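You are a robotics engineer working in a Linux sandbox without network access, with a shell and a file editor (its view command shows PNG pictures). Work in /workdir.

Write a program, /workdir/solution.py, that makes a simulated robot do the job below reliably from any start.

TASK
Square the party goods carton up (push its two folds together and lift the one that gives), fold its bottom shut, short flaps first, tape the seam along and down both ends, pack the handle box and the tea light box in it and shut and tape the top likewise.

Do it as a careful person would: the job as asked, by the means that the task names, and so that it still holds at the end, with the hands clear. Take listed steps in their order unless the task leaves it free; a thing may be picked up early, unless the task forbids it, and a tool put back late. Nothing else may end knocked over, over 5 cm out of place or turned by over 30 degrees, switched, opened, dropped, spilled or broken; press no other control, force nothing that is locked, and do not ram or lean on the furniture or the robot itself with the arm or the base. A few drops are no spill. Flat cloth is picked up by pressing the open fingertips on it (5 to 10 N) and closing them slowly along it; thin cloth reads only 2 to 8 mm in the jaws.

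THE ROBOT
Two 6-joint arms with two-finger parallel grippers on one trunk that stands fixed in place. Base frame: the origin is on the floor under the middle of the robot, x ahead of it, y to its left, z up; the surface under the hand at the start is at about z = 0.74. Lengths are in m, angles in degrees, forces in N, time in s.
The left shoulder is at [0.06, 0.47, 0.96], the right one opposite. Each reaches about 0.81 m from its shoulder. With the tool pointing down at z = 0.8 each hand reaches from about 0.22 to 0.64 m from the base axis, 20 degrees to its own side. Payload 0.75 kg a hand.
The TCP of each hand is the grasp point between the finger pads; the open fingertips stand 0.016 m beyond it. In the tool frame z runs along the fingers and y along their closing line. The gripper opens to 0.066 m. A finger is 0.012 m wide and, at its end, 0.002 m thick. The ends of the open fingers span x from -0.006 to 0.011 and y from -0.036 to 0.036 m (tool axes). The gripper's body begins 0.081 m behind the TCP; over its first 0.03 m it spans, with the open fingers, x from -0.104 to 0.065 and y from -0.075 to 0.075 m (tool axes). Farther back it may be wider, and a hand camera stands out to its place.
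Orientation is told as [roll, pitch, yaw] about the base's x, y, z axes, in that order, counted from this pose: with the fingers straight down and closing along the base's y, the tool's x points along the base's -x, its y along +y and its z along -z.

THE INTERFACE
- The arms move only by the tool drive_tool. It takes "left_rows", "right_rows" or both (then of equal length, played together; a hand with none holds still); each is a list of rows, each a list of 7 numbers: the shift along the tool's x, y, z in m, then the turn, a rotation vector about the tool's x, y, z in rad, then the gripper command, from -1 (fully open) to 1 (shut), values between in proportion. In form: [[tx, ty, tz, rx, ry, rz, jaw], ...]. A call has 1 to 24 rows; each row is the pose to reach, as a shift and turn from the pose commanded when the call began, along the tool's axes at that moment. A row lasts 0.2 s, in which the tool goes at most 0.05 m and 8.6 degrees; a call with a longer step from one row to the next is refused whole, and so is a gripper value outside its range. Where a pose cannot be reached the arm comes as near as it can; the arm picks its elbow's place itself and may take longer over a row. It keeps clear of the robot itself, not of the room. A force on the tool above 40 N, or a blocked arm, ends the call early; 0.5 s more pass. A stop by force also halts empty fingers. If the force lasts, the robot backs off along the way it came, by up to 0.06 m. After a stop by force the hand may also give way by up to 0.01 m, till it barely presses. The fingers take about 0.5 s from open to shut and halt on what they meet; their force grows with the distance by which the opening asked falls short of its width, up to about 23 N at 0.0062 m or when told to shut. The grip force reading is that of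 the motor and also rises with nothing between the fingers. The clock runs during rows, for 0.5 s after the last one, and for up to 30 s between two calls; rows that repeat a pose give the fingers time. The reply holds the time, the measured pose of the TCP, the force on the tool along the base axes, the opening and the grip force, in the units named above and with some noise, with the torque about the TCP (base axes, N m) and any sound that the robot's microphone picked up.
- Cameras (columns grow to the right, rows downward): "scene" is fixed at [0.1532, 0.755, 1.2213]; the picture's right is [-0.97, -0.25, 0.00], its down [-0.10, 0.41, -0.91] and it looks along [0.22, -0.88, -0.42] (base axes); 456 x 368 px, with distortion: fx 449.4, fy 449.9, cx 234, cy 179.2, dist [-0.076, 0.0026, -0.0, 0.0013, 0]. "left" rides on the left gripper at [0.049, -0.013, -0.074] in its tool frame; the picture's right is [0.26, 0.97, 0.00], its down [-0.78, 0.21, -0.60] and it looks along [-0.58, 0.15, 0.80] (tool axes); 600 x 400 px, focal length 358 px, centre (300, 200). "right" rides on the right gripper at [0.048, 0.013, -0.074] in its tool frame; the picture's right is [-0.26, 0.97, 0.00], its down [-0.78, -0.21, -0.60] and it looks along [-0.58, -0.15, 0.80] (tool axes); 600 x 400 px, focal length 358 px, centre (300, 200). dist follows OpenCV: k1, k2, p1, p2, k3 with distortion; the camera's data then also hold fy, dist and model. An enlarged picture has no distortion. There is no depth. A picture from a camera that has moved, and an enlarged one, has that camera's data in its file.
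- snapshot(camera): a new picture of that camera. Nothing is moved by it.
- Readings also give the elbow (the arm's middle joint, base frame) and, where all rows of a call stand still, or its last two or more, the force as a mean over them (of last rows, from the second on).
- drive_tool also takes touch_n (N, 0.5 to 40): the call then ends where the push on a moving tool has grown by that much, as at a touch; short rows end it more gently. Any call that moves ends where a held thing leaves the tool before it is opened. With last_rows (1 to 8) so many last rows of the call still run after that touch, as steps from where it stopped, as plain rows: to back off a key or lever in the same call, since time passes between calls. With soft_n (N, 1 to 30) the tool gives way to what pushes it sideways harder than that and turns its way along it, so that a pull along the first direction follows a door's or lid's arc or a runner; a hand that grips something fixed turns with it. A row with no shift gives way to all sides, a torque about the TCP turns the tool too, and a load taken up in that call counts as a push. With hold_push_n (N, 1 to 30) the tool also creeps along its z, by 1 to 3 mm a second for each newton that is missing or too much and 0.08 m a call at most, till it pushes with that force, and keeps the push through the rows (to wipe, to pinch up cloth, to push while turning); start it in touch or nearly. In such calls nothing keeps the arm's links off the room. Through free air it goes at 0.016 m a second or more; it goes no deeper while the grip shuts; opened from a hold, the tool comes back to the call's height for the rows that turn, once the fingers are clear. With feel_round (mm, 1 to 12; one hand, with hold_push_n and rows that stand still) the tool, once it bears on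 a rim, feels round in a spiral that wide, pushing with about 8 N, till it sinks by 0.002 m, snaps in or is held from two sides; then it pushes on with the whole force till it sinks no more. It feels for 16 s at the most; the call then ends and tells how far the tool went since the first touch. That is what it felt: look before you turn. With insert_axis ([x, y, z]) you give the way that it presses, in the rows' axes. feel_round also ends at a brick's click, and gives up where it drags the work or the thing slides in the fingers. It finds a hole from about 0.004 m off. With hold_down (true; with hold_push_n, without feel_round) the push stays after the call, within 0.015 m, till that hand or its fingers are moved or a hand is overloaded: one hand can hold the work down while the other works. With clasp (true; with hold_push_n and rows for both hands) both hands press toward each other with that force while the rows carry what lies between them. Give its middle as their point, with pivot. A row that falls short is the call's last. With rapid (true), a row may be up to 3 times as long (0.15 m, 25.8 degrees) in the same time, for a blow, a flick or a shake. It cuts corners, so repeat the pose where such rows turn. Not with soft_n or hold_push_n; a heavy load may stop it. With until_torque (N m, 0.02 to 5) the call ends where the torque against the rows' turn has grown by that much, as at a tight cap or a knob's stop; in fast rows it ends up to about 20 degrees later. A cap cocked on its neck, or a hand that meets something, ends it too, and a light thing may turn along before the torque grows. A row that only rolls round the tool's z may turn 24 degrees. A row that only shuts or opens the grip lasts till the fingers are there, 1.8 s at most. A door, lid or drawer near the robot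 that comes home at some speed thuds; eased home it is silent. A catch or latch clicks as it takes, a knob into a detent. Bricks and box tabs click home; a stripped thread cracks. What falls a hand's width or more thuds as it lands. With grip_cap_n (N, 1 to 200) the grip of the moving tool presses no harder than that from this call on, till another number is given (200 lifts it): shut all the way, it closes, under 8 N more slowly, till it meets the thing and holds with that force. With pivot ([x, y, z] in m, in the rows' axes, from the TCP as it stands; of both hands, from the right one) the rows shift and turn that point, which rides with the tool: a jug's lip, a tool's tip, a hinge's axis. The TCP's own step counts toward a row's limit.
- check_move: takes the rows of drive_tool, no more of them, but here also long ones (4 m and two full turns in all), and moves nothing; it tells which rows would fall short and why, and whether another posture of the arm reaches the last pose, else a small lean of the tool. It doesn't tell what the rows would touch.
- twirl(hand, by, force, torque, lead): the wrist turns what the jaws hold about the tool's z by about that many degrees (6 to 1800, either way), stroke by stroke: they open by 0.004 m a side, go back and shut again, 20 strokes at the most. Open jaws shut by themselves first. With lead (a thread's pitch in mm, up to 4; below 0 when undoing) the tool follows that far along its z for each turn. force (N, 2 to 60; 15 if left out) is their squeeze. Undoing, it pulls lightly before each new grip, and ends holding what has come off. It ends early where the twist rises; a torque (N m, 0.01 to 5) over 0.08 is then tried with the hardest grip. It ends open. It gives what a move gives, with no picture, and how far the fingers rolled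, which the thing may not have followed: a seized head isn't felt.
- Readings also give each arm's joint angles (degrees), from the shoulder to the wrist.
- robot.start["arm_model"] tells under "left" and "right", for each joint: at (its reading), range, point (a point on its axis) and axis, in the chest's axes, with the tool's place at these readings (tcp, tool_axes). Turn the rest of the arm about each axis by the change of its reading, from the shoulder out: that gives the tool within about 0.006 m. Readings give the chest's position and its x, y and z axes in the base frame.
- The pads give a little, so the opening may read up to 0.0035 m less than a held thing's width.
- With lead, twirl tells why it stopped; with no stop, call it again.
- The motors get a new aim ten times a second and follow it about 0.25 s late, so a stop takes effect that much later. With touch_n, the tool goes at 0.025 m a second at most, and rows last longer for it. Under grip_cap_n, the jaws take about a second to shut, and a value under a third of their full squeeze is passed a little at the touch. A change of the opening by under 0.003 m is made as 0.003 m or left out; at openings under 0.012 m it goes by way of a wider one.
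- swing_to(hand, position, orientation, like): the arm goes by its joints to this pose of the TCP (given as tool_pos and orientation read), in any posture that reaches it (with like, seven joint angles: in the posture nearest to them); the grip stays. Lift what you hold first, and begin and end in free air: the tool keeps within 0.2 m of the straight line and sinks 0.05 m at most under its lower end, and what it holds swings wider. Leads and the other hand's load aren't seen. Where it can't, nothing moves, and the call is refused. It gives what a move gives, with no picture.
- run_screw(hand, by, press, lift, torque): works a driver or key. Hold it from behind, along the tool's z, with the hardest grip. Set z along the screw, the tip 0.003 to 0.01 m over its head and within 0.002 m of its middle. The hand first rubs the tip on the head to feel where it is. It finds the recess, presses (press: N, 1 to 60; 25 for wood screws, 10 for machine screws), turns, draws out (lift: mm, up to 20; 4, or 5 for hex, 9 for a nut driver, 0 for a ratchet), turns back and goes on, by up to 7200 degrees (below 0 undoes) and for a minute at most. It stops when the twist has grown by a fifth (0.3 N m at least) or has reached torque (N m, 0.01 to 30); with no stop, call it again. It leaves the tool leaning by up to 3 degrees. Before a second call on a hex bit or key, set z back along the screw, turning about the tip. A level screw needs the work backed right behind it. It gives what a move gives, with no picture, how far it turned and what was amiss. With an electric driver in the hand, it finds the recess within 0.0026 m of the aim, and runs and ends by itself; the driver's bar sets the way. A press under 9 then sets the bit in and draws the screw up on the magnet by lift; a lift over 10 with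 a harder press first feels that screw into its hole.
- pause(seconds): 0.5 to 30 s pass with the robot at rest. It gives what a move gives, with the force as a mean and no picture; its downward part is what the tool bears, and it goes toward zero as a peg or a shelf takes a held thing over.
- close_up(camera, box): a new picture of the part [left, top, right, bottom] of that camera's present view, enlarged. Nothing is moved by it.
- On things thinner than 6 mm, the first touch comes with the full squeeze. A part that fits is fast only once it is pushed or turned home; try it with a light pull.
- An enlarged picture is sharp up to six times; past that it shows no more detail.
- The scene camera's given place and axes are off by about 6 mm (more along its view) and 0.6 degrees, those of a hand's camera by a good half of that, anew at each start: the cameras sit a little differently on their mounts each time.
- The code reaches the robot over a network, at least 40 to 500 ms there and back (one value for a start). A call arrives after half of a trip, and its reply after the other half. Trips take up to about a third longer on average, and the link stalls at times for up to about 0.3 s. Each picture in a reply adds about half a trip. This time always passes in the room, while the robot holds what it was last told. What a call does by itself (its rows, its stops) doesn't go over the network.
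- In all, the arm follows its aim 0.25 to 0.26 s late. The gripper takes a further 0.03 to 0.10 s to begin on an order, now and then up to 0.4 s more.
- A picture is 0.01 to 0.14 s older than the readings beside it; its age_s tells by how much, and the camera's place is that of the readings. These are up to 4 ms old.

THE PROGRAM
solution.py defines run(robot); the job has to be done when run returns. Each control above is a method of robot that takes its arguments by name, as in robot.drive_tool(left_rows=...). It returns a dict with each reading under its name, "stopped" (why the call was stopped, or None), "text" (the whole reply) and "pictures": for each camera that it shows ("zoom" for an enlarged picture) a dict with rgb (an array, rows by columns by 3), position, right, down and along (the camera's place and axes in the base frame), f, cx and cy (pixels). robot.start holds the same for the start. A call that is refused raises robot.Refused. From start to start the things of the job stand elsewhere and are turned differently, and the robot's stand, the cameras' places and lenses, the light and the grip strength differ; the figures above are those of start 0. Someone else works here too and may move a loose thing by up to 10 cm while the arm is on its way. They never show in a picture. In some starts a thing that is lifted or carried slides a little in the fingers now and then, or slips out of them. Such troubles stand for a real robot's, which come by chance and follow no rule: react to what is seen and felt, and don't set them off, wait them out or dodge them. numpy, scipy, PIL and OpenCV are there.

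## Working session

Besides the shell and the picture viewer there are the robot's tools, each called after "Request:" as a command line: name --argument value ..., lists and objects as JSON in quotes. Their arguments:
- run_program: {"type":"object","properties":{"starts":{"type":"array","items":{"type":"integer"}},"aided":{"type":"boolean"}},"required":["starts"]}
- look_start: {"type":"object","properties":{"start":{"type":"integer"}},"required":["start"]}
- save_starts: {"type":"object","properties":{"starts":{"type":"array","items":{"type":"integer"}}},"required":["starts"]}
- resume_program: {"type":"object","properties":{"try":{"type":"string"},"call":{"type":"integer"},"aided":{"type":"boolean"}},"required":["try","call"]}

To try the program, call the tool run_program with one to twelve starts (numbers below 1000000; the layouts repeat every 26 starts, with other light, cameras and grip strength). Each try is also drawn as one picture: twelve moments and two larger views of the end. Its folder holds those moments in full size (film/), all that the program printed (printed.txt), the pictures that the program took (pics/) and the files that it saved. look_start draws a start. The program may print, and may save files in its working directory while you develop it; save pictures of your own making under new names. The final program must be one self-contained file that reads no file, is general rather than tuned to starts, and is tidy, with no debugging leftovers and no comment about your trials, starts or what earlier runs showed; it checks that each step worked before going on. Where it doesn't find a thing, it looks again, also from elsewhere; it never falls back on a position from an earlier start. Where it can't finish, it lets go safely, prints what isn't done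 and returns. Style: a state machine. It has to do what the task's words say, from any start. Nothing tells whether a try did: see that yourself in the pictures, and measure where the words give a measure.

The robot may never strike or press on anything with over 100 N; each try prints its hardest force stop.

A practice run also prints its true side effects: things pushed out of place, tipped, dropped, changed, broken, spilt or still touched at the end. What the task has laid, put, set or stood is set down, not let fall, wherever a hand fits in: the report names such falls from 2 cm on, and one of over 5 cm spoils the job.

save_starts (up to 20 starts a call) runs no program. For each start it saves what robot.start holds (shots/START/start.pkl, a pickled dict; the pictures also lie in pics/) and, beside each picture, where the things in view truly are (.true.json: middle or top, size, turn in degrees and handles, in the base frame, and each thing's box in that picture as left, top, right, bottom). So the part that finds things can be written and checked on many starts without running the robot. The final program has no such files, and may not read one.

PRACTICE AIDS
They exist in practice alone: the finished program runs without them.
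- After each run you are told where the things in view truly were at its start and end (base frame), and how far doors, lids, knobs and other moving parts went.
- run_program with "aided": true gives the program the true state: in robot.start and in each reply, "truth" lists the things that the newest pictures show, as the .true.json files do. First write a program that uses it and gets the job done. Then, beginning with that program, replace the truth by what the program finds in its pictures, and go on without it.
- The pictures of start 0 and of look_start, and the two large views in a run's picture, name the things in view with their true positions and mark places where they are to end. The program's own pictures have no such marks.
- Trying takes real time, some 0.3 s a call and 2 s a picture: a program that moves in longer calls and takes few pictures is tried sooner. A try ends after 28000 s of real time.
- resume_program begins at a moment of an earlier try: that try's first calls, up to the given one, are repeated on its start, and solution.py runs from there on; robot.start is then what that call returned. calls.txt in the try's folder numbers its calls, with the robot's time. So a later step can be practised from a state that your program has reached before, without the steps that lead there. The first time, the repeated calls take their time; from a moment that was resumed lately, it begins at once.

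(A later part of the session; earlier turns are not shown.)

Request:
run_program --starts '[235,238,239,240,241,242,245,246,250,254,257,259]'

```text
start 235: the program ran to its end; ended at 1332 s after 658 calls; force stops 0; side effects: none; picture: runs/169_start235/film.png
truly, at the start (base frame, m): party goods carton middle [0.396, -0.169, 0.742], turned -83.0 degrees; handle box middle [0.391, 0.161, 0.759], turned -55.0 degrees; party goods carton inside top [0.342, -0.176, 0.828], turned -83.0 degrees; tea light box middle [0.528, 0.097, 0.758], turned 88.0 degrees; party goods carton left wall middle [0.392, -0.134, 0.749], turned to 2.0 degrees (shut 90.0, open 0.0); party goods carton left bottom flap middle [0.293, -0.147, 0.749], turned to 0.0 degrees (shut 90.0, open 0.0); party goods carton front bottom flap middle [0.293, -0.182, 0.742], turned to 0.0 degrees (shut 90.0, open 0.0); party goods carton back wall middle [0.418, -0.338, 0.752], turned to 178.0 degrees (shut 90.0, open 0.0); party goods carton back bottom flap middle [0.315, -0.351, 0.752], turned to 0.0 degrees (shut 90.0, open 0.0); party goods carton left top flap middle [0.491, -0.121, 0.749], turned to 0.0 degrees (shut 90.0, open 0.0); party goods carton front top flap middle [0.499, -0.156, 0.742], turned to 0.0 degrees (shut 90.0, open 0.0); party goods carton back top flap middle [0.521, -0.324, 0.752], turned to 0.0 degrees (shut 90.0, open 0.0)
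truly, at the end (base frame, m): party goods carton middle [0.386, -0.205, 0.802], turned 166.0 degrees; party goods carton back top flap middle [0.412, -0.077, 0.863], turned to 90.3 degrees (shut 90.0, open 0.0); party goods carton back wall middle [0.423, -0.035, 0.802], turned to 92.2 degrees (shut 90.0, open 0.0); party goods carton left top flap middle [0.481, -0.141, 0.859], turned to 90.2 degrees (shut 90.0, open 0.0); carton leaflet middle [0.781, -0.265, 0.873], turned -87.0 degrees; party goods carton right top flap middle [0.329, -0.099, 0.859], turned to 90.7 degrees (shut 90.0, open 0.0); party goods carton left wall middle [0.523, -0.15, 0.802], turned to 87.8 degrees (shut 90.0, open 0.0); party goods carton front top flap middle [0.397, -0.163, 0.863], turned to 90.1 degrees (shut 90.0, open 0.0); party goods carton right wall middle [0.287, -0.09, 0.802], turned to 87.8 degrees (shut 90.0, open 0.0); blue tape gun middle [0.526, -0.628, 0.769], turned 29.0 degrees
truly, parts that move: party goods carton left wall turns from 90 (shut) to 0 (open) degrees: 2 at the start, 2 to 132.7 on the way, 87.8 at the end; party goods carton left bottom flap turns from 90 (shut) to 0 (open) degrees: 0 at the start, 0 to 162.7 on the way, 89.8 at the end; party goods carton front bottom flap turns from 90 (shut) to 0 (open) degrees: 0 at the start, -2.8 to 90.4 on the way, 90 at the end; party goods carton back wall turns from 90 (shut) to 0 (open) degrees: 178 at the start, 47.3 to 178 on the way, 92.2 at the end; party goods carton back bottom flap turns from 90 (shut) to 0 (open) degrees: 0 at the start, -0.3 to 90.4 on the way, 90 at the end; party goods carton left top flap turns from 90 (shut) to 0 (open) degrees: 0 at the start, 0 to 148.7 on the way, 90.2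 at the end; party goods carton front top flap turns from 90 (shut) to 0 (open) degrees: 0 at the start, -6.8 to 90.3 on the way, 90.1 at the end; party goods carton back top flap turns from 90 (shut) to 0 (open) degrees: 0 at the start, -7 to 90.3 on the way, 90.3 at the end
rips {'far': 5, 'top': 12, 'near': 5}
pack handle box -0.0044016813189377 [-0.7 -0.1  3.7]
pack tea light box 0.0035713516481420404 [-6.   6.7  9.4]
rips {'far': 4, 'top': 11, 'near': 5}
END top None []

start 238: the program ran to its end; ended at 1539 s after 899 calls; force stops 0; side effects: none; picture: runs/169_start238/film.png
truly, at the start (base frame, m): handle box middle [0.381, 0.197, 0.759], turned -94.0 degrees; party goods carton inside top [0.411, -0.1, 0.828], turned -114.0 degrees; tea light box middle [0.609, 0.115, 0.758], turned -65.0 degrees; small bucket middle [0.525, 0.812, 0.794], turned -76.0 degrees; small bucket middle [0.51, 0.644, 0.794], turned -102.0 degrees; small bucket middle [0.515, 0.98, 0.794], turned -86.0 degrees; party goods carton back bottom flap middle [0.296, -0.234, 0.752], turned to 0.0 degrees (shut 90.0, open 0.0); party goods carton back wall middle [0.391, -0.277, 0.752], turned to 178.0 degrees (shut 90.0, open 0.0); party goods carton front bottom flap middle [0.366, -0.079, 0.742], turned to 0.0 degrees (shut 90.0, open 0.0); party goods carton left bottom flap middle [0.384, -0.049, 0.749], turned to 0.0 degrees (shut 90.0, open 0.0); party goods carton left wall middle [0.475, -0.09, 0.749], turned to 2.0 degrees (shut 90.0, open 0.0); party goods carton back top flap middle [0.486, -0.319, 0.752], turned to 0.0 degrees (shut 90.0, open 0.0); party goods carton front top flap middle [0.556, -0.164, 0.742], turned to 0.0 degrees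 (shut 90.0, open 0.0); party goods carton left top flap middle [0.566, -0.131, 0.749], turned to 0.0 degrees (shut 90.0, open 0.0); small bucket middle [0.525, 1.148, 0.794], turned -99.0 degrees
truly, at the end (base frame, m): party goods carton middle [0.378, -0.192, 0.802], turned 167.0 degrees; party goods carton back top flap middle [0.402, -0.063, 0.863], turned to 90.3 degrees (shut 90.0, open 0.0); carton leaflet middle [0.757, -0.254, 0.873], turned -100.0 degrees; party goods carton back wall middle [0.412, -0.021, 0.802], turned to 92.0 degrees (shut 90.0, open 0.0); party goods carton left top flap middle [0.471, -0.126, 0.859], turned to 90.4 degrees (shut 90.0, open 0.0); party goods carton right top flap middle [0.319, -0.087, 0.858], turned to 91.8 degrees (shut 90.0, open 0.0); party goods carton left wall middle [0.513, -0.135, 0.802], turned to 88.0 degrees (shut 90.0, open 0.0); party goods carton front top flap middle [0.388, -0.15, 0.863], turned to 90.2 degrees (shut 90.0, open 0.0); party goods carton right wall middle [0.276, -0.078, 0.802], turned to 88.0 degrees (shut 90.0, open 0.0); blue tape gun middle [0.546, -0.601, 0.769], turned 21.0 degrees
truly, parts that move: party goods carton back bottom flap turns from 90 (shut) to 0 (open) degrees: 0 at the start, -1.8 to 90.6 on the way, 90 at the end; party goods carton back wall turns from 90 (shut) to 0 (open) degrees: 178 at the start, 45 to 178 on the way, 92 at the end; party goods carton front bottom flap turns from 90 (shut) to 0 (open) degrees: 0 at the start, -1.1 to 90.7 on the way, 90.1 at the end; party goods carton left bottom flap turns from 90 (shut) to 0 (open) degrees: 0 at the start, -0.8 to 164.7 on the way, 89.8 at the end; party goods carton left wall turns from 90 (shut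) to 0 (open) degrees: 2 at the start, 2 to 135 on the way, 88 at the end; party goods carton back top flap turns from 90 (shut) to 0 (open) degrees: 0 at the start, -8.1 to 90.4 on the way, 90.3 at the end; party goods carton front top flap turns from 90 (shut) to 0 (open) degrees: 0 at the start, -7.3 to 90.4 on the way, 90.2 at the end; party goods carton left top flap turns from 90 (shut) to 0 (open) degrees: 0 at the start, 0 to 149.1 on the way, 90.4 at the end
stand_up: stopped in row 4 (left hand): the arm was blocked (hand on something outside)
rips {'far': 4, 'top': 12, 'near': 5}
bare far
rips {'far': 5, 'top': 21, 'near': 7}
pack handle box -0.004201681318937611 [ 0.  -1.4  2.7]
pack tea light box 0.0029713516481419955 [-9.1 11.9 12.6]
rips {'far': 5, 'top': 12, 'near': 5}
END top None []

start 239: the program ran to its end; ended at 1902 s after 1158 calls; force stops 0; side effects: none; picture: runs/169_start239/film.png
truly, at the start (base frame, m): party goods carton middle [0.448, -0.249, 0.742], turned -111.0 degrees; handle box middle [0.389, 0.091, 0.759], turned -104.0 degrees; party goods carton inside top [0.397, -0.229, 0.828], turned -111.0 degrees; tea light box middle [0.527, 0.058, 0.758], turned -24.0 degrees; party goods carton front bottom flap middle [0.351, -0.211, 0.742], turned to 0.0 degrees (shut 90.0, open 0.0); party goods carton left bottom flap middle [0.367, -0.18, 0.749], turned to 0.0 degrees (shut 90.0, open 0.0); party goods carton back bottom flap middle [0.289, -0.369, 0.752], turned to 0.0 degrees (shut 90.0, open 0.0); party goods carton left wall middle [0.46, -0.216, 0.749], turned to 2.0 degrees (shut 90.0, open 0.0); party goods carton back wall middle [0.385, -0.407, 0.752], turned to 178.0 degrees (shut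 90.0, open 0.0); party goods carton left top flap middle [0.553, -0.253, 0.749], turned to 0.0 degrees (shut 90.0, open 0.0); party goods carton front top flap middle [0.544, -0.287, 0.742], turned to 0.0 degrees (shut 90.0, open 0.0); party goods carton back top flap middle [0.482, -0.445, 0.752], turned to 0.0 degrees (shut 90.0, open 0.0)
truly, at the end (base frame, m): party goods carton middle [0.389, -0.197, 0.802], turned 167.0 degrees; party goods carton back top flap middle [0.415, -0.069, 0.863], turned to 90.3 degrees (shut 90.0, open 0.0); carton leaflet middle [0.752, -0.271, 0.873], turned -92.0 degrees; party goods carton back wall middle [0.425, -0.027, 0.802], turned to 91.6 degrees (shut 90.0, open 0.0); party goods carton left top flap middle [0.483, -0.131, 0.859], turned to 90.0 degrees (shut 90.0, open 0.0); party goods carton right top flap middle [0.331, -0.092, 0.859], turned to 90.8 degrees (shut 90.0, open 0.0); party goods carton front top flap middle [0.399, -0.155, 0.863], turned to 90.0 degrees (shut 90.0, open 0.0); party goods carton left wall middle [0.526, -0.14, 0.802], turned to 88.4 degrees (shut 90.0, open 0.0); party goods carton right wall middle [0.288, -0.083, 0.802], turned to 88.4 degrees (shut 90.0, open 0.0); party goods carton back bottom flap middle [0.415, -0.069, 0.742], turned to 90.0 degrees (shut 90.0, open 0.0)
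truly, parts that move: party goods carton front bottom flap turns from 90 (shut) to 0 (open) degrees: 0 at the start, -5.9 to 90.3 on the way, 90.1 at the end; party goods carton left bottom flap turns from 90 (shut) to 0 (open) degrees: 0 at the start, -0.7 to 164 on the way, 89.7 at the end; party goods carton back bottom flap turns from 90 (shut) to 0 (open) degrees: 0 at the start, -7.6 to 90.3 on the way, 90 at the end; party goods carton left wall turns from 90 (shut) to 0 (open) degrees: 2 at the start, 2 to 131.7 on the way, 88.4 at the end; party goods carton back wall turns from 90 (shut) to 0 (open) degrees: 178 at the start, 48.3 to 178 on the way, 91.6 at the end; party goods carton left top flap turns from 90 (shut) to 0 (open) degrees: 0 at the start, -2.3 to 148.9 on the way, 90 at the end; party goods carton front top flap turns from 90 (shut) to 0 (open) degrees: 0 at the start, -15.4 to 90.3 on the way, 90 at the end; party goods carton back top flap turns from 90 (shut) to 0 (open) degrees: 0 at the start, -12.9 to 90.3 on the way, 90.3 at the end
rips {'far': 5, 'top': 11, 'near': 5}
pack handle box -0.0026016813189376764 [-1.4  0.   0.1]
pack tea light box -0.004828648351858034 [ 3.9 -6.6  0.5]
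rips {'far': 4, 'top': 11, 'near': 5}
bare far
tape_seam: the gun has slipped in the hand
rips {'far': 3, 'top': 11, 'near': 5}
bare far
rips {'far': 4, 'top': 22, 'near': 10}
bare far
rips {'far': 5, 'top': 33, 'near': 15}
END top None []

start 240: the program ran to its end; ended at 988 s after 557 calls; force stops 0; side effects: parcel front bottom is still touched; picture: runs/169_start240/film.png
truly, at the start (base frame, m): party goods carton middle [0.386, -0.066, 0.742], turned -116.0 degrees; handle box middle [0.266, 0.337, 0.759], turned 62.0 degrees; party goods carton inside top [0.337, -0.042, 0.828], turned -116.0 degrees; tea light box middle [0.409, 0.279, 0.758], turned 119.0 degrees; party goods carton left wall middle [0.401, -0.035, 0.749], turned to 2.0 degrees (shut 90.0, open 0.0); party goods carton left bottom flap middle [0.311, 0.009, 0.749], turned to 0.0 degrees (shut 90.0, open 0.0); party goods carton front bottom flap middle [0.293, -0.021, 0.742], turned to 0.0 degrees (shut 90.0, open 0.0); party goods carton left top flap middle [0.491, -0.078, 0.749], turned to 0.0 degrees (shut 90.0, open 0.0); party goods carton front top flap middle [0.479, -0.112, 0.742], turned to 0.0 degrees (shut 90.0, open 0.0); party goods carton back wall middle [0.312, -0.219, 0.752], turned to 178.0 degrees (shut 90.0, open 0.0); party goods carton back bottom flap middle [0.218, -0.174, 0.752], turned to 0.0 degrees (shut 90.0, open 0.0); party goods carton back top flap middle [0.405, -0.264, 0.752], turned to 0.0 degrees (shut 90.0, open 0.0); carton leaflet middle [0.696, -0.043, 0.873], turned -88.0 degrees
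truly, at the end (base frame, m): handle box middle [0.556, 0.335, 0.759], turned -2.0 degrees; party goods carton inside top [0.367, -0.138, 0.941], turned -15.0 degrees; tea light box middle [0.362, 0.331, 0.758], turned 177.0 degrees; party goods carton left bottom flap middle [0.293, -0.119, 0.94], turned to 93.1 degrees (shut 90.0, open 0.0); party goods carton left wall middle [0.252, -0.107, 0.886], turned to 88.0 degrees (shut 90.0, open 0.0); party goods carton back bottom flap middle [0.384, -0.097, 0.947], turned to 90.0 degrees (shut 90.0, open 0.0); party goods carton front bottom flap middle [0.356, -0.18, 0.946], turned to 90.4 degrees (shut 90.0, open 0.0); party goods carton back wall middle [0.395, -0.055, 0.886], turned to 92.0 degrees (shut 90.0, open 0.0); party goods carton right bottom flap middle [0.446, -0.158, 0.942], turned to 91.2 degrees (shut 90.0, open 0.0); party goods carton left top flap middle [0.252, -0.106, 0.786], turned to 0.0 degrees (shut 90.0, open 0.0); party goods carton back top flap middle [0.396, -0.051, 0.783], turned to -5.8 degrees (shut 90.0, open 0.0); party goods carton right wall middle [0.488, -0.17, 0.886], turned to 88.0 degrees (shut 90.0, open 0.0); blue tape gun middle [0.449, -0.435, 0.767], turned -161.0 degrees; carton leaflet middle [0.696, -0.043, 0.873], turned -88.0 degrees
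truly, parts that move: party goods carton left wall turns from 90 (shut) to 0 (open) degrees: 2 at the start, 2 to 130.3 on the way, 88 at the end; party goods carton left bottom flap turns from 90 (shut) to 0 (open) degrees: 0 at the start, 0 to 166.3 on the way, 93.1 at the end; party goods carton front bottom flap turns from 90 (shut) to 0 (open) degrees: 0 at the start, -3.9 to 90.4 on the way, 90.4 at the end; party goods carton left top flap turns from 90 (shut) to 0 (open) degrees: 0 at the start, 0 to 0 on the way, 0 at the end; party goods carton front top flap turns from 90 (shut) to 0 (open) degrees: 0 at the start, -0.8 to 8.2 on the way, 7.9 at the end; party goods carton back wall turns from 90 (shut) to 0 (open) degrees: 178 at the start, 49.7 to 178 on the way, 92 at the end; party goods carton back bottom flap turns from 90 (shut) to 0 (open) degrees: 0 at the start, -2.8 to 90.3 on the way, 90 at the end; party goods carton back top flap turns from 90 (shut) to 0 (open) degrees: 0 at the start, -6.8 to 4.2 on the way, -5.8 at the end
return_gun: stopped in row 14 (right hand): the held thing left the tool
fetch_gun: the tape gun is not in the hand
fetch_gun: the tape gun is not in the hand
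fetch_gun: the tape gun is not in the hand
fetch_gun: the tape gun is not in the hand
fetch_gun: the tape gun is not in the hand
fetch_gun: the tape gun is not in the hand
fetch_gun: the tape gun is not in the hand
fetch_gun: the tape gun is not in the hand
fetch_gun: stopped in row 12 (right hand): the held thing left the tool
rips {'far': 4, 'top': 12, 'near': 5}
bare far
take_gun: the tape gun does not lie with its hub up
take_gun: the tape gun does not lie with its hub up
take_gun: the tape gun does not lie with its hub up
END bottom recover ['tape the bottom', 'pack the handle box', 'pack the tea light box', 'fold the top shut', 'tape the top', 'put the tape gun back']

start 241: the program ran to its end; ended at 1387 s after 743 calls; force stops 0; side effects: none; picture: runs/169_start241/film.png
truly, at the start (base frame, m): party goods carton middle [0.387, -0.025, 0.742], turned -90.0 degrees; handle box middle [0.358, 0.245, 0.759], turned -70.0 degrees; party goods carton inside top [0.332, -0.025, 0.828], turned -90.0 degrees; tea light box middle [0.573, 0.257, 0.758], turned 177.0 degrees; party goods carton left wall middle [0.387, 0.01, 0.749], turned to 2.0 degrees (shut 90.0, open 0.0); party goods carton left bottom flap middle [0.287, 0.011, 0.749], turned to 0.0 degrees (shut 90.0, open 0.0); party goods carton front bottom flap middle [0.283, -0.024, 0.742], turned to 0.0 degrees (shut 90.0, open 0.0); party goods carton back bottom flap middle [0.282, -0.194, 0.752], turned to 0.0 degrees (shut 90.0, open 0.0); party goods carton left top flap middle [0.487, 0.01, 0.749], turned to 0.0 degrees (shut 90.0, open 0.0); party goods carton back wall middle [0.386, -0.195, 0.752], turned to 178.0 degrees (shut 90.0, open 0.0); party goods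 carton front top flap middle [0.491, -0.025, 0.742], turned to 0.0 degrees (shut 90.0, open 0.0); party goods carton back top flap middle [0.49, -0.195, 0.752], turned to 0.0 degrees (shut 90.0, open 0.0)
truly, at the end (base frame, m): party goods carton middle [0.371, -0.196, 0.802], turned 169.0 degrees; party goods carton back top flap middle [0.396, -0.068, 0.863], turned to 90.4 degrees (shut 90.0, open 0.0); party goods carton back wall middle [0.404, -0.026, 0.802], turned to 90.4 degrees (shut 90.0, open 0.0); party goods carton left top flap middle [0.465, -0.127, 0.858], turned to 92.1 degrees (shut 90.0, open 0.0); party goods carton right top flap middle [0.311, -0.095, 0.858], turned to 92.1 degrees (shut 90.0, open 0.0); party goods carton left wall middle [0.507, -0.135, 0.802], turned to 89.6 degrees (shut 90.0, open 0.0); party goods carton front top flap middle [0.38, -0.154, 0.863], turned to 90.2 degrees (shut 90.0, open 0.0); party goods carton right wall middle [0.268, -0.087, 0.802], turned to 89.6 degrees (shut 90.0, open 0.0); blue tape gun middle [0.438, -0.538, 0.769], turned -3.0 degrees; carton leaflet middle [0.753, -0.084, 0.873], turned -92.0 degrees
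truly, parts that move: party goods carton left wall turns from 90 (shut) to 0 (open) degrees: 2 at the start, 2 to 135 on the way, 89.6 at the end; party goods carton left bottom flap turns from 90 (shut) to 0 (open) degrees: 0 at the start, -2.5 to 162.3 on the way, 89.8 at the end; party goods carton front bottom flap turns from 90 (shut) to 0 (open) degrees: 0 at the start, -3 to 90.6 on the way, 90 at the end; party goods carton back bottom flap turns from 90 (shut) to 0 (open) degrees: 0 at the start, -5.4 to 90.6 on the way, 90 at the end; party goods carton left top flap turns from 90 (shut) to 0 (open) degrees: 0 at the start, -0.9 to 165 on the way, 92.1 at the end; party goods carton back wall turns from 90 (shut) to 0 (open) degrees: 178 at the start, 45 to 178 on the way, 90.4 at the end; party goods carton front top flap turns from 90 (shut) to 0 (open) degrees: 0 at the start, -12.8 to 90.4 on the way, 90.2 at the end; party goods carton back top flap turns from 90 (shut) to 0 (open) degrees: 0 at the start, -15.5 to 90.5 on the way, 90.4 at the end
make_room: stopped in row 6 (left hand): the held thing left the tool
rips {'far': 5, 'top': 11, 'near': 4}
pack handle box -0.0025016813189375764 [ 5.  -8.2  5.4]
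pack: stopped in row 6 (left hand): the held thing left the tool
pack tea light box 0.0030713516481419845 [-12.4  15.6  11.1]
rips {'far': 3, 'top': 12, 'near': 5}
END top None []

start 242: the program ran to its end; ended at 1455 s after 829 calls; force stops 0; side effects: none; picture: runs/169_start242/film.png
truly, at the start (base frame, m): party goods carton middle [0.392, -0.237, 0.742], turned -70.0 degrees; handle box middle [0.399, 0.173, 0.759], turned 160.0 degrees; party goods carton inside top [0.341, -0.255, 0.828], turned -70.0 degrees; tea light box middle [0.487, 0.01, 0.758], turned 166.0 degrees; party goods carton back wall middle [0.45, -0.397, 0.752], turned to 178.0 degrees (shut 90.0, open 0.0); party goods carton back bottom flap middle [0.352, -0.432, 0.752], turned to 0.0 degrees (shut 90.0, open 0.0); party goods carton back top flap middle [0.547, -0.361, 0.752], turned to 0.0 degrees (shut 90.0, open 0.0); party goods carton front bottom flap middle [0.294, -0.272, 0.742], turned to 0.0 degrees (shut 90.0, open 0.0); party goods carton left wall middle [0.38, -0.204, 0.749], turned to 2.0 degrees (shut 90.0, open 0.0); party goods carton left bottom flap middle [0.286, -0.238, 0.749], turned to 0.0 degrees (shut 90.0, open 0.0); party goods carton front top flap middle [0.49, -0.202, 0.742], turned to 0.0 degrees (shut 90.0, open 0.0); party goods carton left top flap middle [0.474, -0.17, 0.749], turned to 0.0 degrees (shut 90.0, open 0.0); blue tape gun middle [0.427, -0.698, 0.769], turned 7.0 degrees; carton leaflet middle [0.779, -0.3, 0.873], turned -86.0 degrees
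truly, at the end (base frame, m): party goods carton middle [0.376, -0.196, 0.802], turned 167.0 degrees; party goods carton back top flap middle [0.403, -0.068, 0.863], turned to 90.3 degrees (shut 90.0, open 0.0); carton leaflet middle [0.779, -0.3, 0.873], turned -86.0 degrees; party goods carton back wall middle [0.412, -0.026, 0.802], turned to 91.0 degrees (shut 90.0, open 0.0); party goods carton left top flap middle [0.471, -0.129, 0.859], turned to 90.5 degrees (shut 90.0, open 0.0); party goods carton right top flap middle [0.318, -0.093, 0.857], turned to 93.2 degrees (shut 90.0, open 0.0); party goods carton left wall middle [0.513, -0.138, 0.802], turned to 89.0 degrees (shut 90.0, open 0.0); party goods carton front top flap middle [0.386, -0.154, 0.863], turned to 90.2 degrees (shut 90.0, open 0.0); party goods carton right wall middle [0.276, -0.084, 0.802], turned to 89.0 degrees (shut 90.0, open 0.0)
truly, parts that move: party goods carton back wall turns from 90 (shut) to 0 (open) degrees: 178 at the start, 47.6 to 178 on the way, 91 at the end; party goods carton back bottom flap turns from 90 (shut) to 0 (open) degrees: 0 at the start, -3.4 to 90.6 on the way, 90 at the end; party goods carton back top flap turns from 90 (shut) to 0 (open) degrees: 0 at the start, -12.3 to 90.6 on the way, 90.3 at the end; party goods carton front bottom flap turns from 90 (shut) to 0 (open) degrees: 0 at the start, -2.6 to 90.8 on the way, 90 at the end; party goods carton left wall turns from 90 (shut) to 0 (open) degrees: 2 at the start, 2 to 132.4 on the way, 89 at the end; party goods carton left bottom flap turns from 90 (shut) to 0 (open) degrees: 0 at the start, 0 to 166.7 on the way, 89.8 at the end; party goods carton front top flap turns from 90 (shut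) to 0 (open) degrees: 0 at the start, -8.8 to 90.8 on the way, 90.2 at the end; party goods carton left top flap turns from 90 (shut) to 0 (open) degrees: 0 at the start, -0.1 to 149.1 on the way, 90.5 at the end
take_gun: the tape gun is not seen
take_gun: the tape gun is not seen
take_gun: the tape gun is not seen
rips {'far': 4, 'top': 11, 'near': 5}
pack handle box -0.0011016813189376196 [-5.7  7.5  7.1]
pack tea light box 0.0026713516481420285 [-1.8  1.7 10.7]
take_gun: the tape gun is not seen
take_gun: the tape gun is not seen
rips {'far': 5, 'top': 12, 'near': 5}
END top None []

start 245: the program ran to its end; ended at 1671 s after 1041 calls; force stops 0; side effects: none; picture: runs/169_start245/film.png
truly, at the start (base frame, m): handle box middle [0.396, 0.103, 0.759], turned 93.0 degrees; party goods carton inside top [0.406, -0.117, 0.828], turned -103.0 degrees; tea light box middle [0.515, 0.172, 0.758], turned -24.0 degrees; small bucket middle [0.46, 0.694, 0.794], turned -102.0 degrees; small bucket middle [0.475, 0.862, 0.794], turned -76.0 degrees; party goods carton back bottom flap middle [0.32, -0.272, 0.752], turned to 0.0 degrees (shut 90.0, open 0.0); party goods carton back wall middle [0.421, -0.295, 0.752], turned to 178.0 degrees (shut 90.0, open 0.0); party goods carton front bottom flap middle [0.358, -0.106, 0.742], turned to 0.0 degrees (shut 90.0, open 0.0); party goods carton left bottom flap middle [0.369, -0.073, 0.749], turned to 0.0 degrees (shut 90.0, open 0.0); party goods carton left wall middle [0.467, -0.095, 0.749], turned to 2.0 degrees (shut 90.0, open 0.0); cord end middle [0.287, 0.623, 0.746], turned 180.0 degrees; party goods carton back top flap middle [0.522, -0.318, 0.752], turned to 0.0 degrees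 (shut 90.0, open 0.0); cord end middle [0.241, 0.623, 0.746], turned 0.0 degrees; small bucket middle [0.465, 1.03, 0.794], turned -86.0 degrees; party goods carton front top flap middle [0.56, -0.152, 0.742], turned to 0.0 degrees (shut 90.0, open 0.0); party goods carton left top flap middle [0.564, -0.117, 0.749], turned to 0.0 degrees (shut 90.0, open 0.0)
truly, at the end (base frame, m): party goods carton middle [0.373, -0.195, 0.802], turned 169.0 degrees; party goods carton back top flap middle [0.397, -0.067, 0.863], turned to 90.3 degrees (shut 90.0, open 0.0); party goods carton back wall middle [0.405, -0.024, 0.802], turned to 90.3 degrees (shut 90.0, open 0.0); party goods carton left top flap middle [0.466, -0.124, 0.859], turned to 90.0 degrees (shut 90.0, open 0.0); party goods carton right top flap middle [0.312, -0.095, 0.859], turned to 90.5 degrees (shut 90.0, open 0.0); carton leaflet middle [0.764, -0.185, 0.873], turned -90.0 degrees; party goods carton front top flap middle [0.381, -0.153, 0.863], turned to 89.7 degrees (shut 90.0, open 0.0); party goods carton left wall middle [0.509, -0.132, 0.802], turned to 89.7 degrees (shut 90.0, open 0.0); party goods carton right wall middle [0.269, -0.087, 0.802], turned to 89.7 degrees (shut 90.0, open 0.0); blue tape gun middle [0.407, -0.543, 0.769], turned 10.0 degrees
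truly, parts that move: party goods carton back bottom flap turns from 90 (shut) to 0 (open) degrees: 0 at the start, -6.2 to 90.5 on the way, 90 at the end; party goods carton back wall turns from 90 (shut) to 0 (open) degrees: 178 at the start, 45 to 178 on the way, 90.3 at the end; party goods carton front bottom flap turns from 90 (shut) to 0 (open) degrees: 0 at the start, -2.5 to 90.5 on the way, 90 at the end; party goods carton left bottom flap turns from 90 (shut) to 0 (open) degrees: 0 at the start, -2.5 to 162.2 on the way, 89.7 at the end; party goods carton left wall turns from 90 (shut) to 0 (open) degrees: 2 at the start, 2 to 135 on the way, 89.7 at the end; party goods carton back top flap turns from 90 (shut) to 0 (open) degrees: 0 at the start, -14.4 to 90.3 on the way, 90.3 at the end; party goods carton front top flap turns from 90 (shut) to 0 (open) degrees: 0 at the start, -12.3 to 90.3 on the way, 89.7 at the end; party goods carton left top flap turns from 90 (shut) to 0 (open) degrees: 0 at the start, 0 to 148.9 on the way, 90 at the end
rips {'far': 4, 'top': 12, 'near': 5}
bare far
rips {'far': 5, 'top': 24, 'near': 6}
bare far
rips {'far': 4, 'top': 35, 'near': 7}
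pack handle box -0.004101681318937622 [ 1.1 -3.8  1.3]
pack tea light box -0.00192864835185802 [-0.3 -0.2  6.2]
rips {'far': 4, 'top': 12, 'near': 5}
END top None []

start 246: the program ran to its end; ended at 2002 s after 1107 calls; force stops 0; side effects: none; picture: runs/169_start246/film.png
truly, at the start (base frame, m): party goods carton middle [0.38, -0.13, 0.742], turned -90.0 degrees; handle box middle [0.262, 0.162, 0.759], turned 89.0 degrees; party goods carton inside top [0.325, -0.13, 0.828], turned -90.0 degrees; tea light box middle [0.448, 0.176, 0.758], turned -83.0 degrees; party goods carton back top flap middle [0.484, -0.3, 0.752], turned to 0.0 degrees (shut 90.0, open 0.0); party goods carton back wall middle [0.38, -0.3, 0.752], turned to 178.0 degrees (shut 90.0, open 0.0); party goods carton front top flap middle [0.484, -0.13, 0.742], turned to 0.0 degrees (shut 90.0, open 0.0); party goods carton back bottom flap middle [0.276, -0.3, 0.752], turned to 0.0 degrees (shut 90.0, open 0.0); party goods carton left top flap middle [0.48, -0.095, 0.749], turned to 0.0 degrees (shut 90.0, open 0.0); party goods carton left wall middle [0.38, -0.095, 0.749], turned to 2.0 degrees (shut 90.0, open 0.0); carton leaflet middle [0.764, -0.235, 0.873], turned -90.0 degrees; party goods carton left bottom flap middle [0.28, -0.095, 0.749], turned to 0.0 degrees (shut 90.0, open 0.0); party goods carton front bottom flap middle [0.276, -0.13, 0.742], turned to 0.0 degrees (shut 90.0, open 0.0); blue tape gun middle [0.404, -0.601, 0.769], turned 10.0 degrees
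truly, at the end (base frame, m): party goods carton middle [0.382, -0.194, 0.802], turned 166.0 degrees; party goods carton back top flap middle [0.408, -0.066, 0.863], turned to 90.1 degrees (shut 90.0, open 0.0); party goods carton back wall middle [0.418, -0.024, 0.802], turned to 92.0 degrees (shut 90.0, open 0.0); carton leaflet middle [0.764, -0.235, 0.873], turned -90.0 degrees; party goods carton right top flap middle [0.324, -0.088, 0.857], turned to 93.0 degrees (shut 90.0, open 0.0); party goods carton left top flap middle [0.476, -0.129, 0.859], turned to 89.9 degrees (shut 90.0, open 0.0); party goods carton front top flap middle [0.392, -0.152, 0.863], turned to 90.2 degrees (shut 90.0, open 0.0); party goods carton left wall middle [0.518, -0.138, 0.802], turned to 88.0 degrees (shut 90.0, open 0.0); party goods carton right wall middle [0.282, -0.079, 0.802], turned to 88.0 degrees (shut 90.0, open 0.0); blue tape gun middle [0.405, -0.606, 0.769], turned 8.0 degrees
truly, parts that move: party goods carton back top flap turns from 90 (shut) to 0 (open) degrees: 0 at the start, -10.8 to 90.4 on the way, 90.1 at the end; party goods carton back wall turns from 90 (shut) to 0 (open) degrees: 178 at the start, 52 to 178 on the way, 92 at the end; party goods carton front top flap turns from 90 (shut) to 0 (open) degrees: 0 at the start, -12.7 to 90.3 on the way, 90.2 at the end; party goods carton back bottom flap turns from 90 (shut) to 0 (open) degrees: 0 at the start, -8.5 to 90.3 on the way, 90 at the end; party goods carton left top flap turns from 90 (shut) to 0 (open) degrees: 0 at the start, -1.6 to 148.8 on the way, 89.9 at the end; party goods carton left wall turns from 90 (shut) to 0 (open) degrees: 2 at the start, 2 to 128 on the way, 88 at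 the end; party goods carton left bottom flap turns from 90 (shut) to 0 (open) degrees: 0 at the start, 0 to 166.4 on the way, 89.7 at the end; party goods carton front bottom flap turns from 90 (shut) to 0 (open) degrees: 0 at the start, -8.2 to 90.4 on the way, 90 at the end
rips {'far': 4, 'top': 11, 'near': 5}
bare far
rips {'far': 5, 'top': 23, 'near': 10}
bare far
rips {'far': 4, 'top': 34, 'near': 15}
bare far
rips {'far': 3, 'top': 43, 'near': 20}
bare far
pack handle box 0.006098318681062365 [-3.8  7.1 11.5]
pack tea light box 0.0023713516481420616 [ 1.5 -0.5  7.6]
rips {'far': 4, 'top': 12, 'near': 4}
END top None ['tape the bottom']

start 250: the program ran to its end; ended at 1369 s after 784 calls; force stops 6, the hardest at 49 N; side effects: none; picture: runs/169_start250/film.png
truly, at the start (base frame, m): handle box middle [0.441, 0.188, 0.759], turned -85.0 degrees; party goods carton inside top [0.283, -0.163, 0.828], turned -78.0 degrees; tea light box middle [0.284, 0.082, 0.758], turned 57.0 degrees; party goods carton back wall middle [0.37, -0.318, 0.752], turned to 178.0 degrees (shut 90.0, open 0.0); party goods carton back top flap middle [0.472, -0.297, 0.752], turned to 0.0 degrees (shut 90.0, open 0.0); party goods carton back bottom flap middle [0.269, -0.339, 0.752], turned to 0.0 degrees (shut 90.0, open 0.0); party goods carton front top flap middle [0.438, -0.131, 0.742], turned to 0.0 degrees (shut 90.0, open 0.0); party goods carton left wall middle [0.329, -0.117, 0.749], turned to 2.0 degrees (shut 90.0, open 0.0); party goods carton left top flap middle [0.427, -0.097, 0.749], turned to 0.0 degrees (shut 90.0, open 0.0); party goods carton front bottom flap middle [0.234, -0.172, 0.742], turned to 0.0 degrees (shut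 90.0, open 0.0); party goods carton left bottom flap middle [0.231, -0.137, 0.749], turned to 0.0 degrees (shut 90.0, open 0.0); carton leaflet middle [0.762, -0.312, 0.873], turned -87.0 degrees
truly, at the end (base frame, m): party goods carton middle [0.378, -0.193, 0.802], turned 166.0 degrees; party goods carton back top flap middle [0.405, -0.065, 0.863], turned to 90.3 degrees (shut 90.0, open 0.0); party goods carton back wall middle [0.416, -0.023, 0.802], turned to 91.8 degrees (shut 90.0, open 0.0); carton leaflet middle [0.762, -0.312, 0.873], turned -87.0 degrees; party goods carton right top flap middle [0.321, -0.087, 0.857], turned to 92.3 degrees (shut 90.0, open 0.0); party goods carton left top flap middle [0.473, -0.129, 0.859], turned to 90.4 degrees (shut 90.0, open 0.0); party goods carton front top flap middle [0.388, -0.151, 0.863], turned to 90.1 degrees (shut 90.0, open 0.0); party goods carton left wall middle [0.515, -0.138, 0.802], turned to 88.2 degrees (shut 90.0, open 0.0); party goods carton right wall middle [0.279, -0.078, 0.802], turned to 88.2 degrees (shut 90.0, open 0.0)
truly, parts that move: party goods carton back wall turns from 90 (shut) to 0 (open) degrees: 178 at the start, 50.7 to 178 on the way, 91.8 at the end; party goods carton back top flap turns from 90 (shut) to 0 (open) degrees: 0 at the start, -10.1 to 90.4 on the way, 90.3 at the end; party goods carton back bottom flap turns from 90 (shut) to 0 (open) degrees: 0 at the start, -4.2 to 90.3 on the way, 90 at the end; party goods carton front top flap turns from 90 (shut) to 0 (open) degrees: 0 at the start, -7.2 to 90.4 on the way, 90.1 at the end; party goods carton left wall turns from 90 (shut) to 0 (open) degrees: 2 at the start, 2 to 129.3 on the way, 88.2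 at the end; party goods carton left top flap turns from 90 (shut) to 0 (open) degrees: 0 at the start, 0 to 148.9 on the way, 90.4 at the end; party goods carton front bottom flap turns from 90 (shut) to 0 (open) degrees: 0 at the start, -5.1 to 90.4 on the way, 90 at the end; party goods carton left bottom flap turns from 90 (shut) to 0 (open) degrees: 0 at the start, 0 to 166.7 on the way, 89.8 at the end
rips {'far': 4, 'top': 12, 'near': 5}
pack handle box -0.0028016813189375434 [ 1.  -3.   0.7]
pack tea light box 0.0007713516481420157 [-8.2 13.9 11.3]
return_gun: stopped in row 4 (right hand): the held thing left the tool
fetch_gun: stopped in row 23 (right hand): the force on the tool passed its limit at 49 N (the readings are from after the stop)
fetch_gun: stopped in row 23 (right hand): the force on the tool passed its limit at 44 N (the readings are from after the stop)
fetch_gun: stopped in row 22 (right hand): the force on the tool passed its limit at 45 N (the readings are from after the stop)
fetch_gun: stopped in row 22 (right hand): the force on the tool passed its limit at 43 N (the readings are from after the stop)
fetch_gun: stopped in row 24 (right hand): the force on the tool passed its limit at 42 N (the readings are from after the stop)
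fetch_gun: stopped in row 22 (right hand): the force on the tool passed its limit at 40 N (the readings are from after the stop)
rips {'far': 5, 'top': 12, 'near': 5}
END top None ['put the tape gun back']

start 254: the program ran to its end; ended at 1404 s after 677 calls; force stops 0; side effects: none; picture: runs/169_start254/film.png
truly, at the start (base frame, m): handle box middle [0.323, 0.063, 0.759], turned 166.0 degrees; party goods carton inside top [0.284, -0.151, 0.828], turned -79.0 degrees; tea light box middle [0.448, 0.262, 0.758], turned 94.0 degrees; party goods carton back wall middle [0.369, -0.308, 0.752], turned to 178.0 degrees (shut 90.0, open 0.0); party goods carton back top flap middle [0.471, -0.288, 0.752], turned to 0.0 degrees (shut 90.0, open 0.0); party goods carton front top flap middle [0.439, -0.121, 0.742], turned to 0.0 degrees (shut 90.0, open 0.0); party goods carton left wall middle [0.331, -0.106, 0.749], turned to 2.0 degrees (shut 90.0, open 0.0); party goods carton left top flap middle [0.429, -0.088, 0.749], turned to 0.0 degrees (shut 90.0, open 0.0); party goods carton back bottom flap middle [0.267, -0.327, 0.752], turned to 0.0 degrees (shut 90.0, open 0.0); party goods carton front bottom flap middle [0.235, -0.16, 0.742], turned to 0.0 degrees (shut 90.0, open 0.0); party goods carton left bottom flap middle [0.233, -0.125, 0.749], turned to 0.0 degrees (shut 90.0, open 0.0); carton leaflet middle [0.693, -0.096, 0.873], turned -92.0 degrees; blue tape gun middle [0.365, -0.52, 0.769], turned 5.0 degrees
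truly, at the end (base frame, m): party goods carton middle [0.377, -0.202, 0.802], turned 167.0 degrees; party goods carton back top flap middle [0.402, -0.074, 0.863], turned to 90.3 degrees (shut 90.0, open 0.0); party goods carton back wall middle [0.412, -0.032, 0.802], turned to 90.9 degrees (shut 90.0, open 0.0); party goods carton left top flap middle [0.471, -0.135, 0.859], turned to 90.7 degrees (shut 90.0, open 0.0); party goods carton right top flap middle [0.317, -0.1, 0.857], turned to 92.9 degrees (shut 90.0, open 0.0); party goods carton front top flap middle [0.386, -0.16, 0.863], turned to 90.2 degrees (shut 90.0, open 0.0); party goods carton left wall middle [0.513, -0.144, 0.802], turned to 89.1 degrees (shut 90.0, open 0.0); carton leaflet middle [0.693, -0.096, 0.873], turned -92.0 degrees; party goods carton right wall middle [0.275, -0.091, 0.802], turned to 89.1 degrees (shut 90.0, open 0.0); blue tape gun middle [0.366, -0.518, 0.769], turned 4.0 degrees
truly, parts that move: party goods carton back wall turns from 90 (shut) to 0 (open) degrees: 178 at the start, 50.7 to 178 on the way, 90.9 at the end; party goods carton back top flap turns from 90 (shut) to 0 (open) degrees: 0 at the start, -12.8 to 90.4 on the way, 90.3 at the end; party goods carton front top flap turns from 90 (shut) to 0 (open) degrees: 0 at the start, -15.9 to 90.5 on the way, 90.2 at the end; party goods carton left wall turns from 90 (shut) to 0 (open) degrees: 2 at the start, 2 to 129.3 on the way, 89.1 at the end; party goods carton left top flap turns from 90 (shut) to 0 (open) degrees: 0 at the start, 0 to 148.8 on the way, 90.7 at the end; party goods carton back bottom flap turns from 90 (shut) to 0 (open) degrees: 0 at the start, -3.7 to 90.6 on the way, 90 at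 the end; party goods carton front bottom flap turns from 90 (shut) to 0 (open) degrees: 0 at the start, -4.2 to 90.7 on the way, 90 at the end; party goods carton left bottom flap turns from 90 (shut) to 0 (open) degrees: 0 at the start, -0.1 to 165.1 on the way, 89.7 at the end
rips {'far': 4, 'top': 11, 'near': 5}
pack handle box -0.0013016813189375975 [-1.6  1.7  6.6]
pack tea light box 0.004371351648142063 [-3.2  3.7  9.8]
rips {'far': 4, 'top': 11, 'near': 5}
END top None []

start 257: the program ran to its end; ended at 1718 s after 1015 calls; force stops 0; side effects: none; picture: runs/169_start257/film.png
truly, at the start (base frame, m): party goods carton middle [0.488, -0.247, 0.742], turned -92.0 degrees; handle box middle [0.384, -0.008, 0.759], turned 140.0 degrees; party goods carton inside top [0.433, -0.245, 0.828], turned -92.0 degrees; tea light box middle [0.556, 0.004, 0.758], turned -72.0 degrees; party goods carton front bottom flap middle [0.384, -0.244, 0.742], turned to 0.0 degrees (shut 90.0, open 0.0); party goods carton left bottom flap middle [0.389, -0.209, 0.749], turned to 0.0 degrees (shut 90.0, open 0.0); party goods carton back bottom flap middle [0.378, -0.413, 0.752], turned to 0.0 degrees (shut 90.0, open 0.0); party goods carton left wall middle [0.489, -0.212, 0.749], turned to 2.0 degrees (shut 90.0, open 0.0); party goods carton right bottom flap middle [0.381, -0.449, 0.745], turned to -0.0 degrees (shut 90.0, open 0.0); party goods carton back wall middle [0.482, -0.417, 0.752], turned to 178.0 degrees (shut 90.0, open 0.0); party goods carton left top flap middle [0.589, -0.216, 0.749], turned to 0.0 degrees (shut 90.0, open 0.0); party goods carton front top flap middle [0.591, -0.251, 0.742], turned to 0.0 degrees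 (shut 90.0, open 0.0); party goods carton back top flap middle [0.585, -0.421, 0.752], turned to 0.0 degrees (shut 90.0, open 0.0); carton leaflet middle [0.738, -0.264, 0.873], turned -88.0 degrees
truly, at the end (base frame, m): party goods carton middle [0.377, -0.192, 0.802], turned 168.0 degrees; party goods carton back top flap middle [0.399, -0.064, 0.863], turned to 90.3 degrees (shut 90.0, open 0.0); carton leaflet middle [0.738, -0.264, 0.873], turned -88.0 degrees; party goods carton back wall middle [0.408, -0.022, 0.802], turned to 92.2 degrees (shut 90.0, open 0.0); party goods carton left top flap middle [0.469, -0.125, 0.859], turned to 90.0 degrees (shut 90.0, open 0.0); party goods carton right top flap middle [0.316, -0.089, 0.857], turned to 93.0 degrees (shut 90.0, open 0.0); party goods carton front top flap middle [0.386, -0.15, 0.863], turned to 90.1 degrees (shut 90.0, open 0.0); party goods carton left wall middle [0.511, -0.133, 0.802], turned to 87.8 degrees (shut 90.0, open 0.0); party goods carton right wall middle [0.273, -0.081, 0.802], turned to 87.8 degrees (shut 90.0, open 0.0)
truly, parts that move: party goods carton front bottom flap turns from 90 (shut) to 0 (open) degrees: 0 at the start, -8.1 to 90.4 on the way, 90 at the end; party goods carton left bottom flap turns from 90 (shut) to 0 (open) degrees: 0 at the start, 0 to 166.7 on the way, 89.7 at the end; party goods carton back bottom flap turns from 90 (shut) to 0 (open) degrees: 0 at the start, -9.4 to 90.3 on the way, 90 at the end; party goods carton left wall turns from 90 (shut) to 0 (open) degrees: 2 at the start, 2 to 128.2 on the way, 87.8 at the end; party goods carton right bottom flap turns from 90 (shut) to 0 (open) degrees: -0 at the start, -2.6 to 161.9 on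 the way, 89.7 at the end; party goods carton back wall turns from 90 (shut) to 0 (open) degrees: 178 at the start, 51.8 to 178 on the way, 92.2 at the end; party goods carton left top flap turns from 90 (shut) to 0 (open) degrees: 0 at the start, -2.7 to 149.2 on the way, 90 at the end; party goods carton front top flap turns from 90 (shut) to 0 (open) degrees: 0 at the start, -14.3 to 90.4 on the way, 90.1 at the end
rips {'far': 4, 'top': 12, 'near': 5}
bare far
rips {'far': 6, 'top': 24, 'near': 9}
pack handle box -0.00010168131893761867 [-2.9  5.3  7.5]
pack: the tea light box is not seen
pack tea light box 0.0037713516481420184 [-3.6  4.2  9.7]
rips {'far': 4, 'top': 10, 'near': 5}
bare far
rips {'far': 5, 'top': 22, 'near': 10}
END top None []

start 259: the program ran to its end; ended at 1356 s after 732 calls; force stops 1, the hardest at 40 N; side effects: none; picture: runs/169_start259/film.png
truly, at the start (base frame, m): party goods carton middle [0.398, -0.076, 0.742], turned -62.0 degrees; handle box middle [0.358, 0.215, 0.759], turned -54.0 degrees; party goods carton inside top [0.35, -0.101, 0.828], turned -62.0 degrees; tea light box middle [0.573, 0.136, 0.758], turned 141.0 degrees; party goods carton left wall middle [0.382, -0.045, 0.749], turned to 2.0 degrees (shut 90.0, open 0.0); party goods carton front bottom flap middle [0.306, -0.124, 0.742], turned to 0.0 degrees (shut 90.0, open 0.0); party goods carton back wall middle [0.477, -0.227, 0.752], turned to 178.0 degrees (shut 90.0, open 0.0); party goods carton left bottom flap middle [0.293, -0.091, 0.749], turned to 0.0 degrees (shut 90.0, open 0.0); party goods carton back bottom flap middle [0.385, -0.275, 0.752], turned to 0.0 degrees (shut 90.0, open 0.0); party goods carton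 front top flap middle [0.49, -0.028, 0.742], turned to 0.0 degrees (shut 90.0, open 0.0); party goods carton left top flap middle [0.47, 0.001, 0.749], turned to 0.0 degrees (shut 90.0, open 0.0); party goods carton back top flap middle [0.569, -0.178, 0.752], turned to 0.0 degrees (shut 90.0, open 0.0); carton leaflet middle [0.77, -0.085, 0.873], turned -88.0 degrees
truly, at the end (base frame, m): party goods carton middle [0.366, -0.2, 0.802], turned 163.0 degrees; party goods carton back top flap middle [0.4, -0.074, 0.863], turned to 90.3 degrees (shut 90.0, open 0.0); party goods carton back wall middle [0.412, -0.033, 0.802], turned to 91.6 degrees (shut 90.0, open 0.0); party goods carton right top flap middle [0.314, -0.093, 0.857], turned to 92.7 degrees (shut 90.0, open 0.0); party goods carton left top flap middle [0.464, -0.141, 0.858], turned to 90.9 degrees (shut 90.0, open 0.0); party goods carton front top flap middle [0.379, -0.159, 0.863], turned to 90.2 degrees (shut 90.0, open 0.0); party goods carton left wall middle [0.506, -0.152, 0.802], turned to 88.4 degrees (shut 90.0, open 0.0); party goods carton right wall middle [0.273, -0.081, 0.802], turned to 88.4 degrees (shut 90.0, open 0.0); blue tape gun middle [0.532, -0.587, 0.769], turned -9.0 degrees; carton leaflet middle [0.77, -0.085, 0.873], turned -88.0 degrees
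truly, parts that move: party goods carton left wall turns from 90 (shut) to 0 (open) degrees: 2 at the start, 2 to 135 on the way, 88.4 at the end; party goods carton front bottom flap turns from 90 (shut) to 0 (open) degrees: 0 at the start, -3 to 90.8 on the way, 90 at the end; party goods carton back wall turns from 90 (shut) to 0 (open) degrees: 178 at the start, 45 to 178 on the way, 91.6 at the end; party goods carton left bottom flap turns from 90 (shut) to 0 (open) degrees: 0 at the start, 0 to 165.3 on the way, 89.8 at the end; party goods carton back bottom flap turns from 90 (shut) to 0 (open) degrees: 0 at the start, -2.3 to 90.5 on the way, 90 at the end; party goods carton front top flap turns from 90 (shut) to 0 (open) degrees: 0 at the start, -16.2 to 90.5 on the way, 90.2 at the end; party goods carton left top flap turns from 90 (shut) to 0 (open) degrees: 0 at the start, -0.2 to 149.1 on the way, 90.9 at the end; party goods carton back top flap turns from 90 (shut) to 0 (open) degrees: 0 at the start, -12.2 to 90.4 on the way, 90.3 at the end
square_up: stopped in row 8 (right hand): the force on the tool passed its limit at 40 N (the readings are from after the stop)
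rips {'far': 4, 'top': 14, 'near': 4}
pack handle box -0.0030016813189376323 [ 1.6 -0.7  2.1]
pack tea light box 0.0014713516481420497 [ 4.9 -7.2  6.6]
rips {'far': 4, 'top': 11, 'near': 5}
END top None []
```

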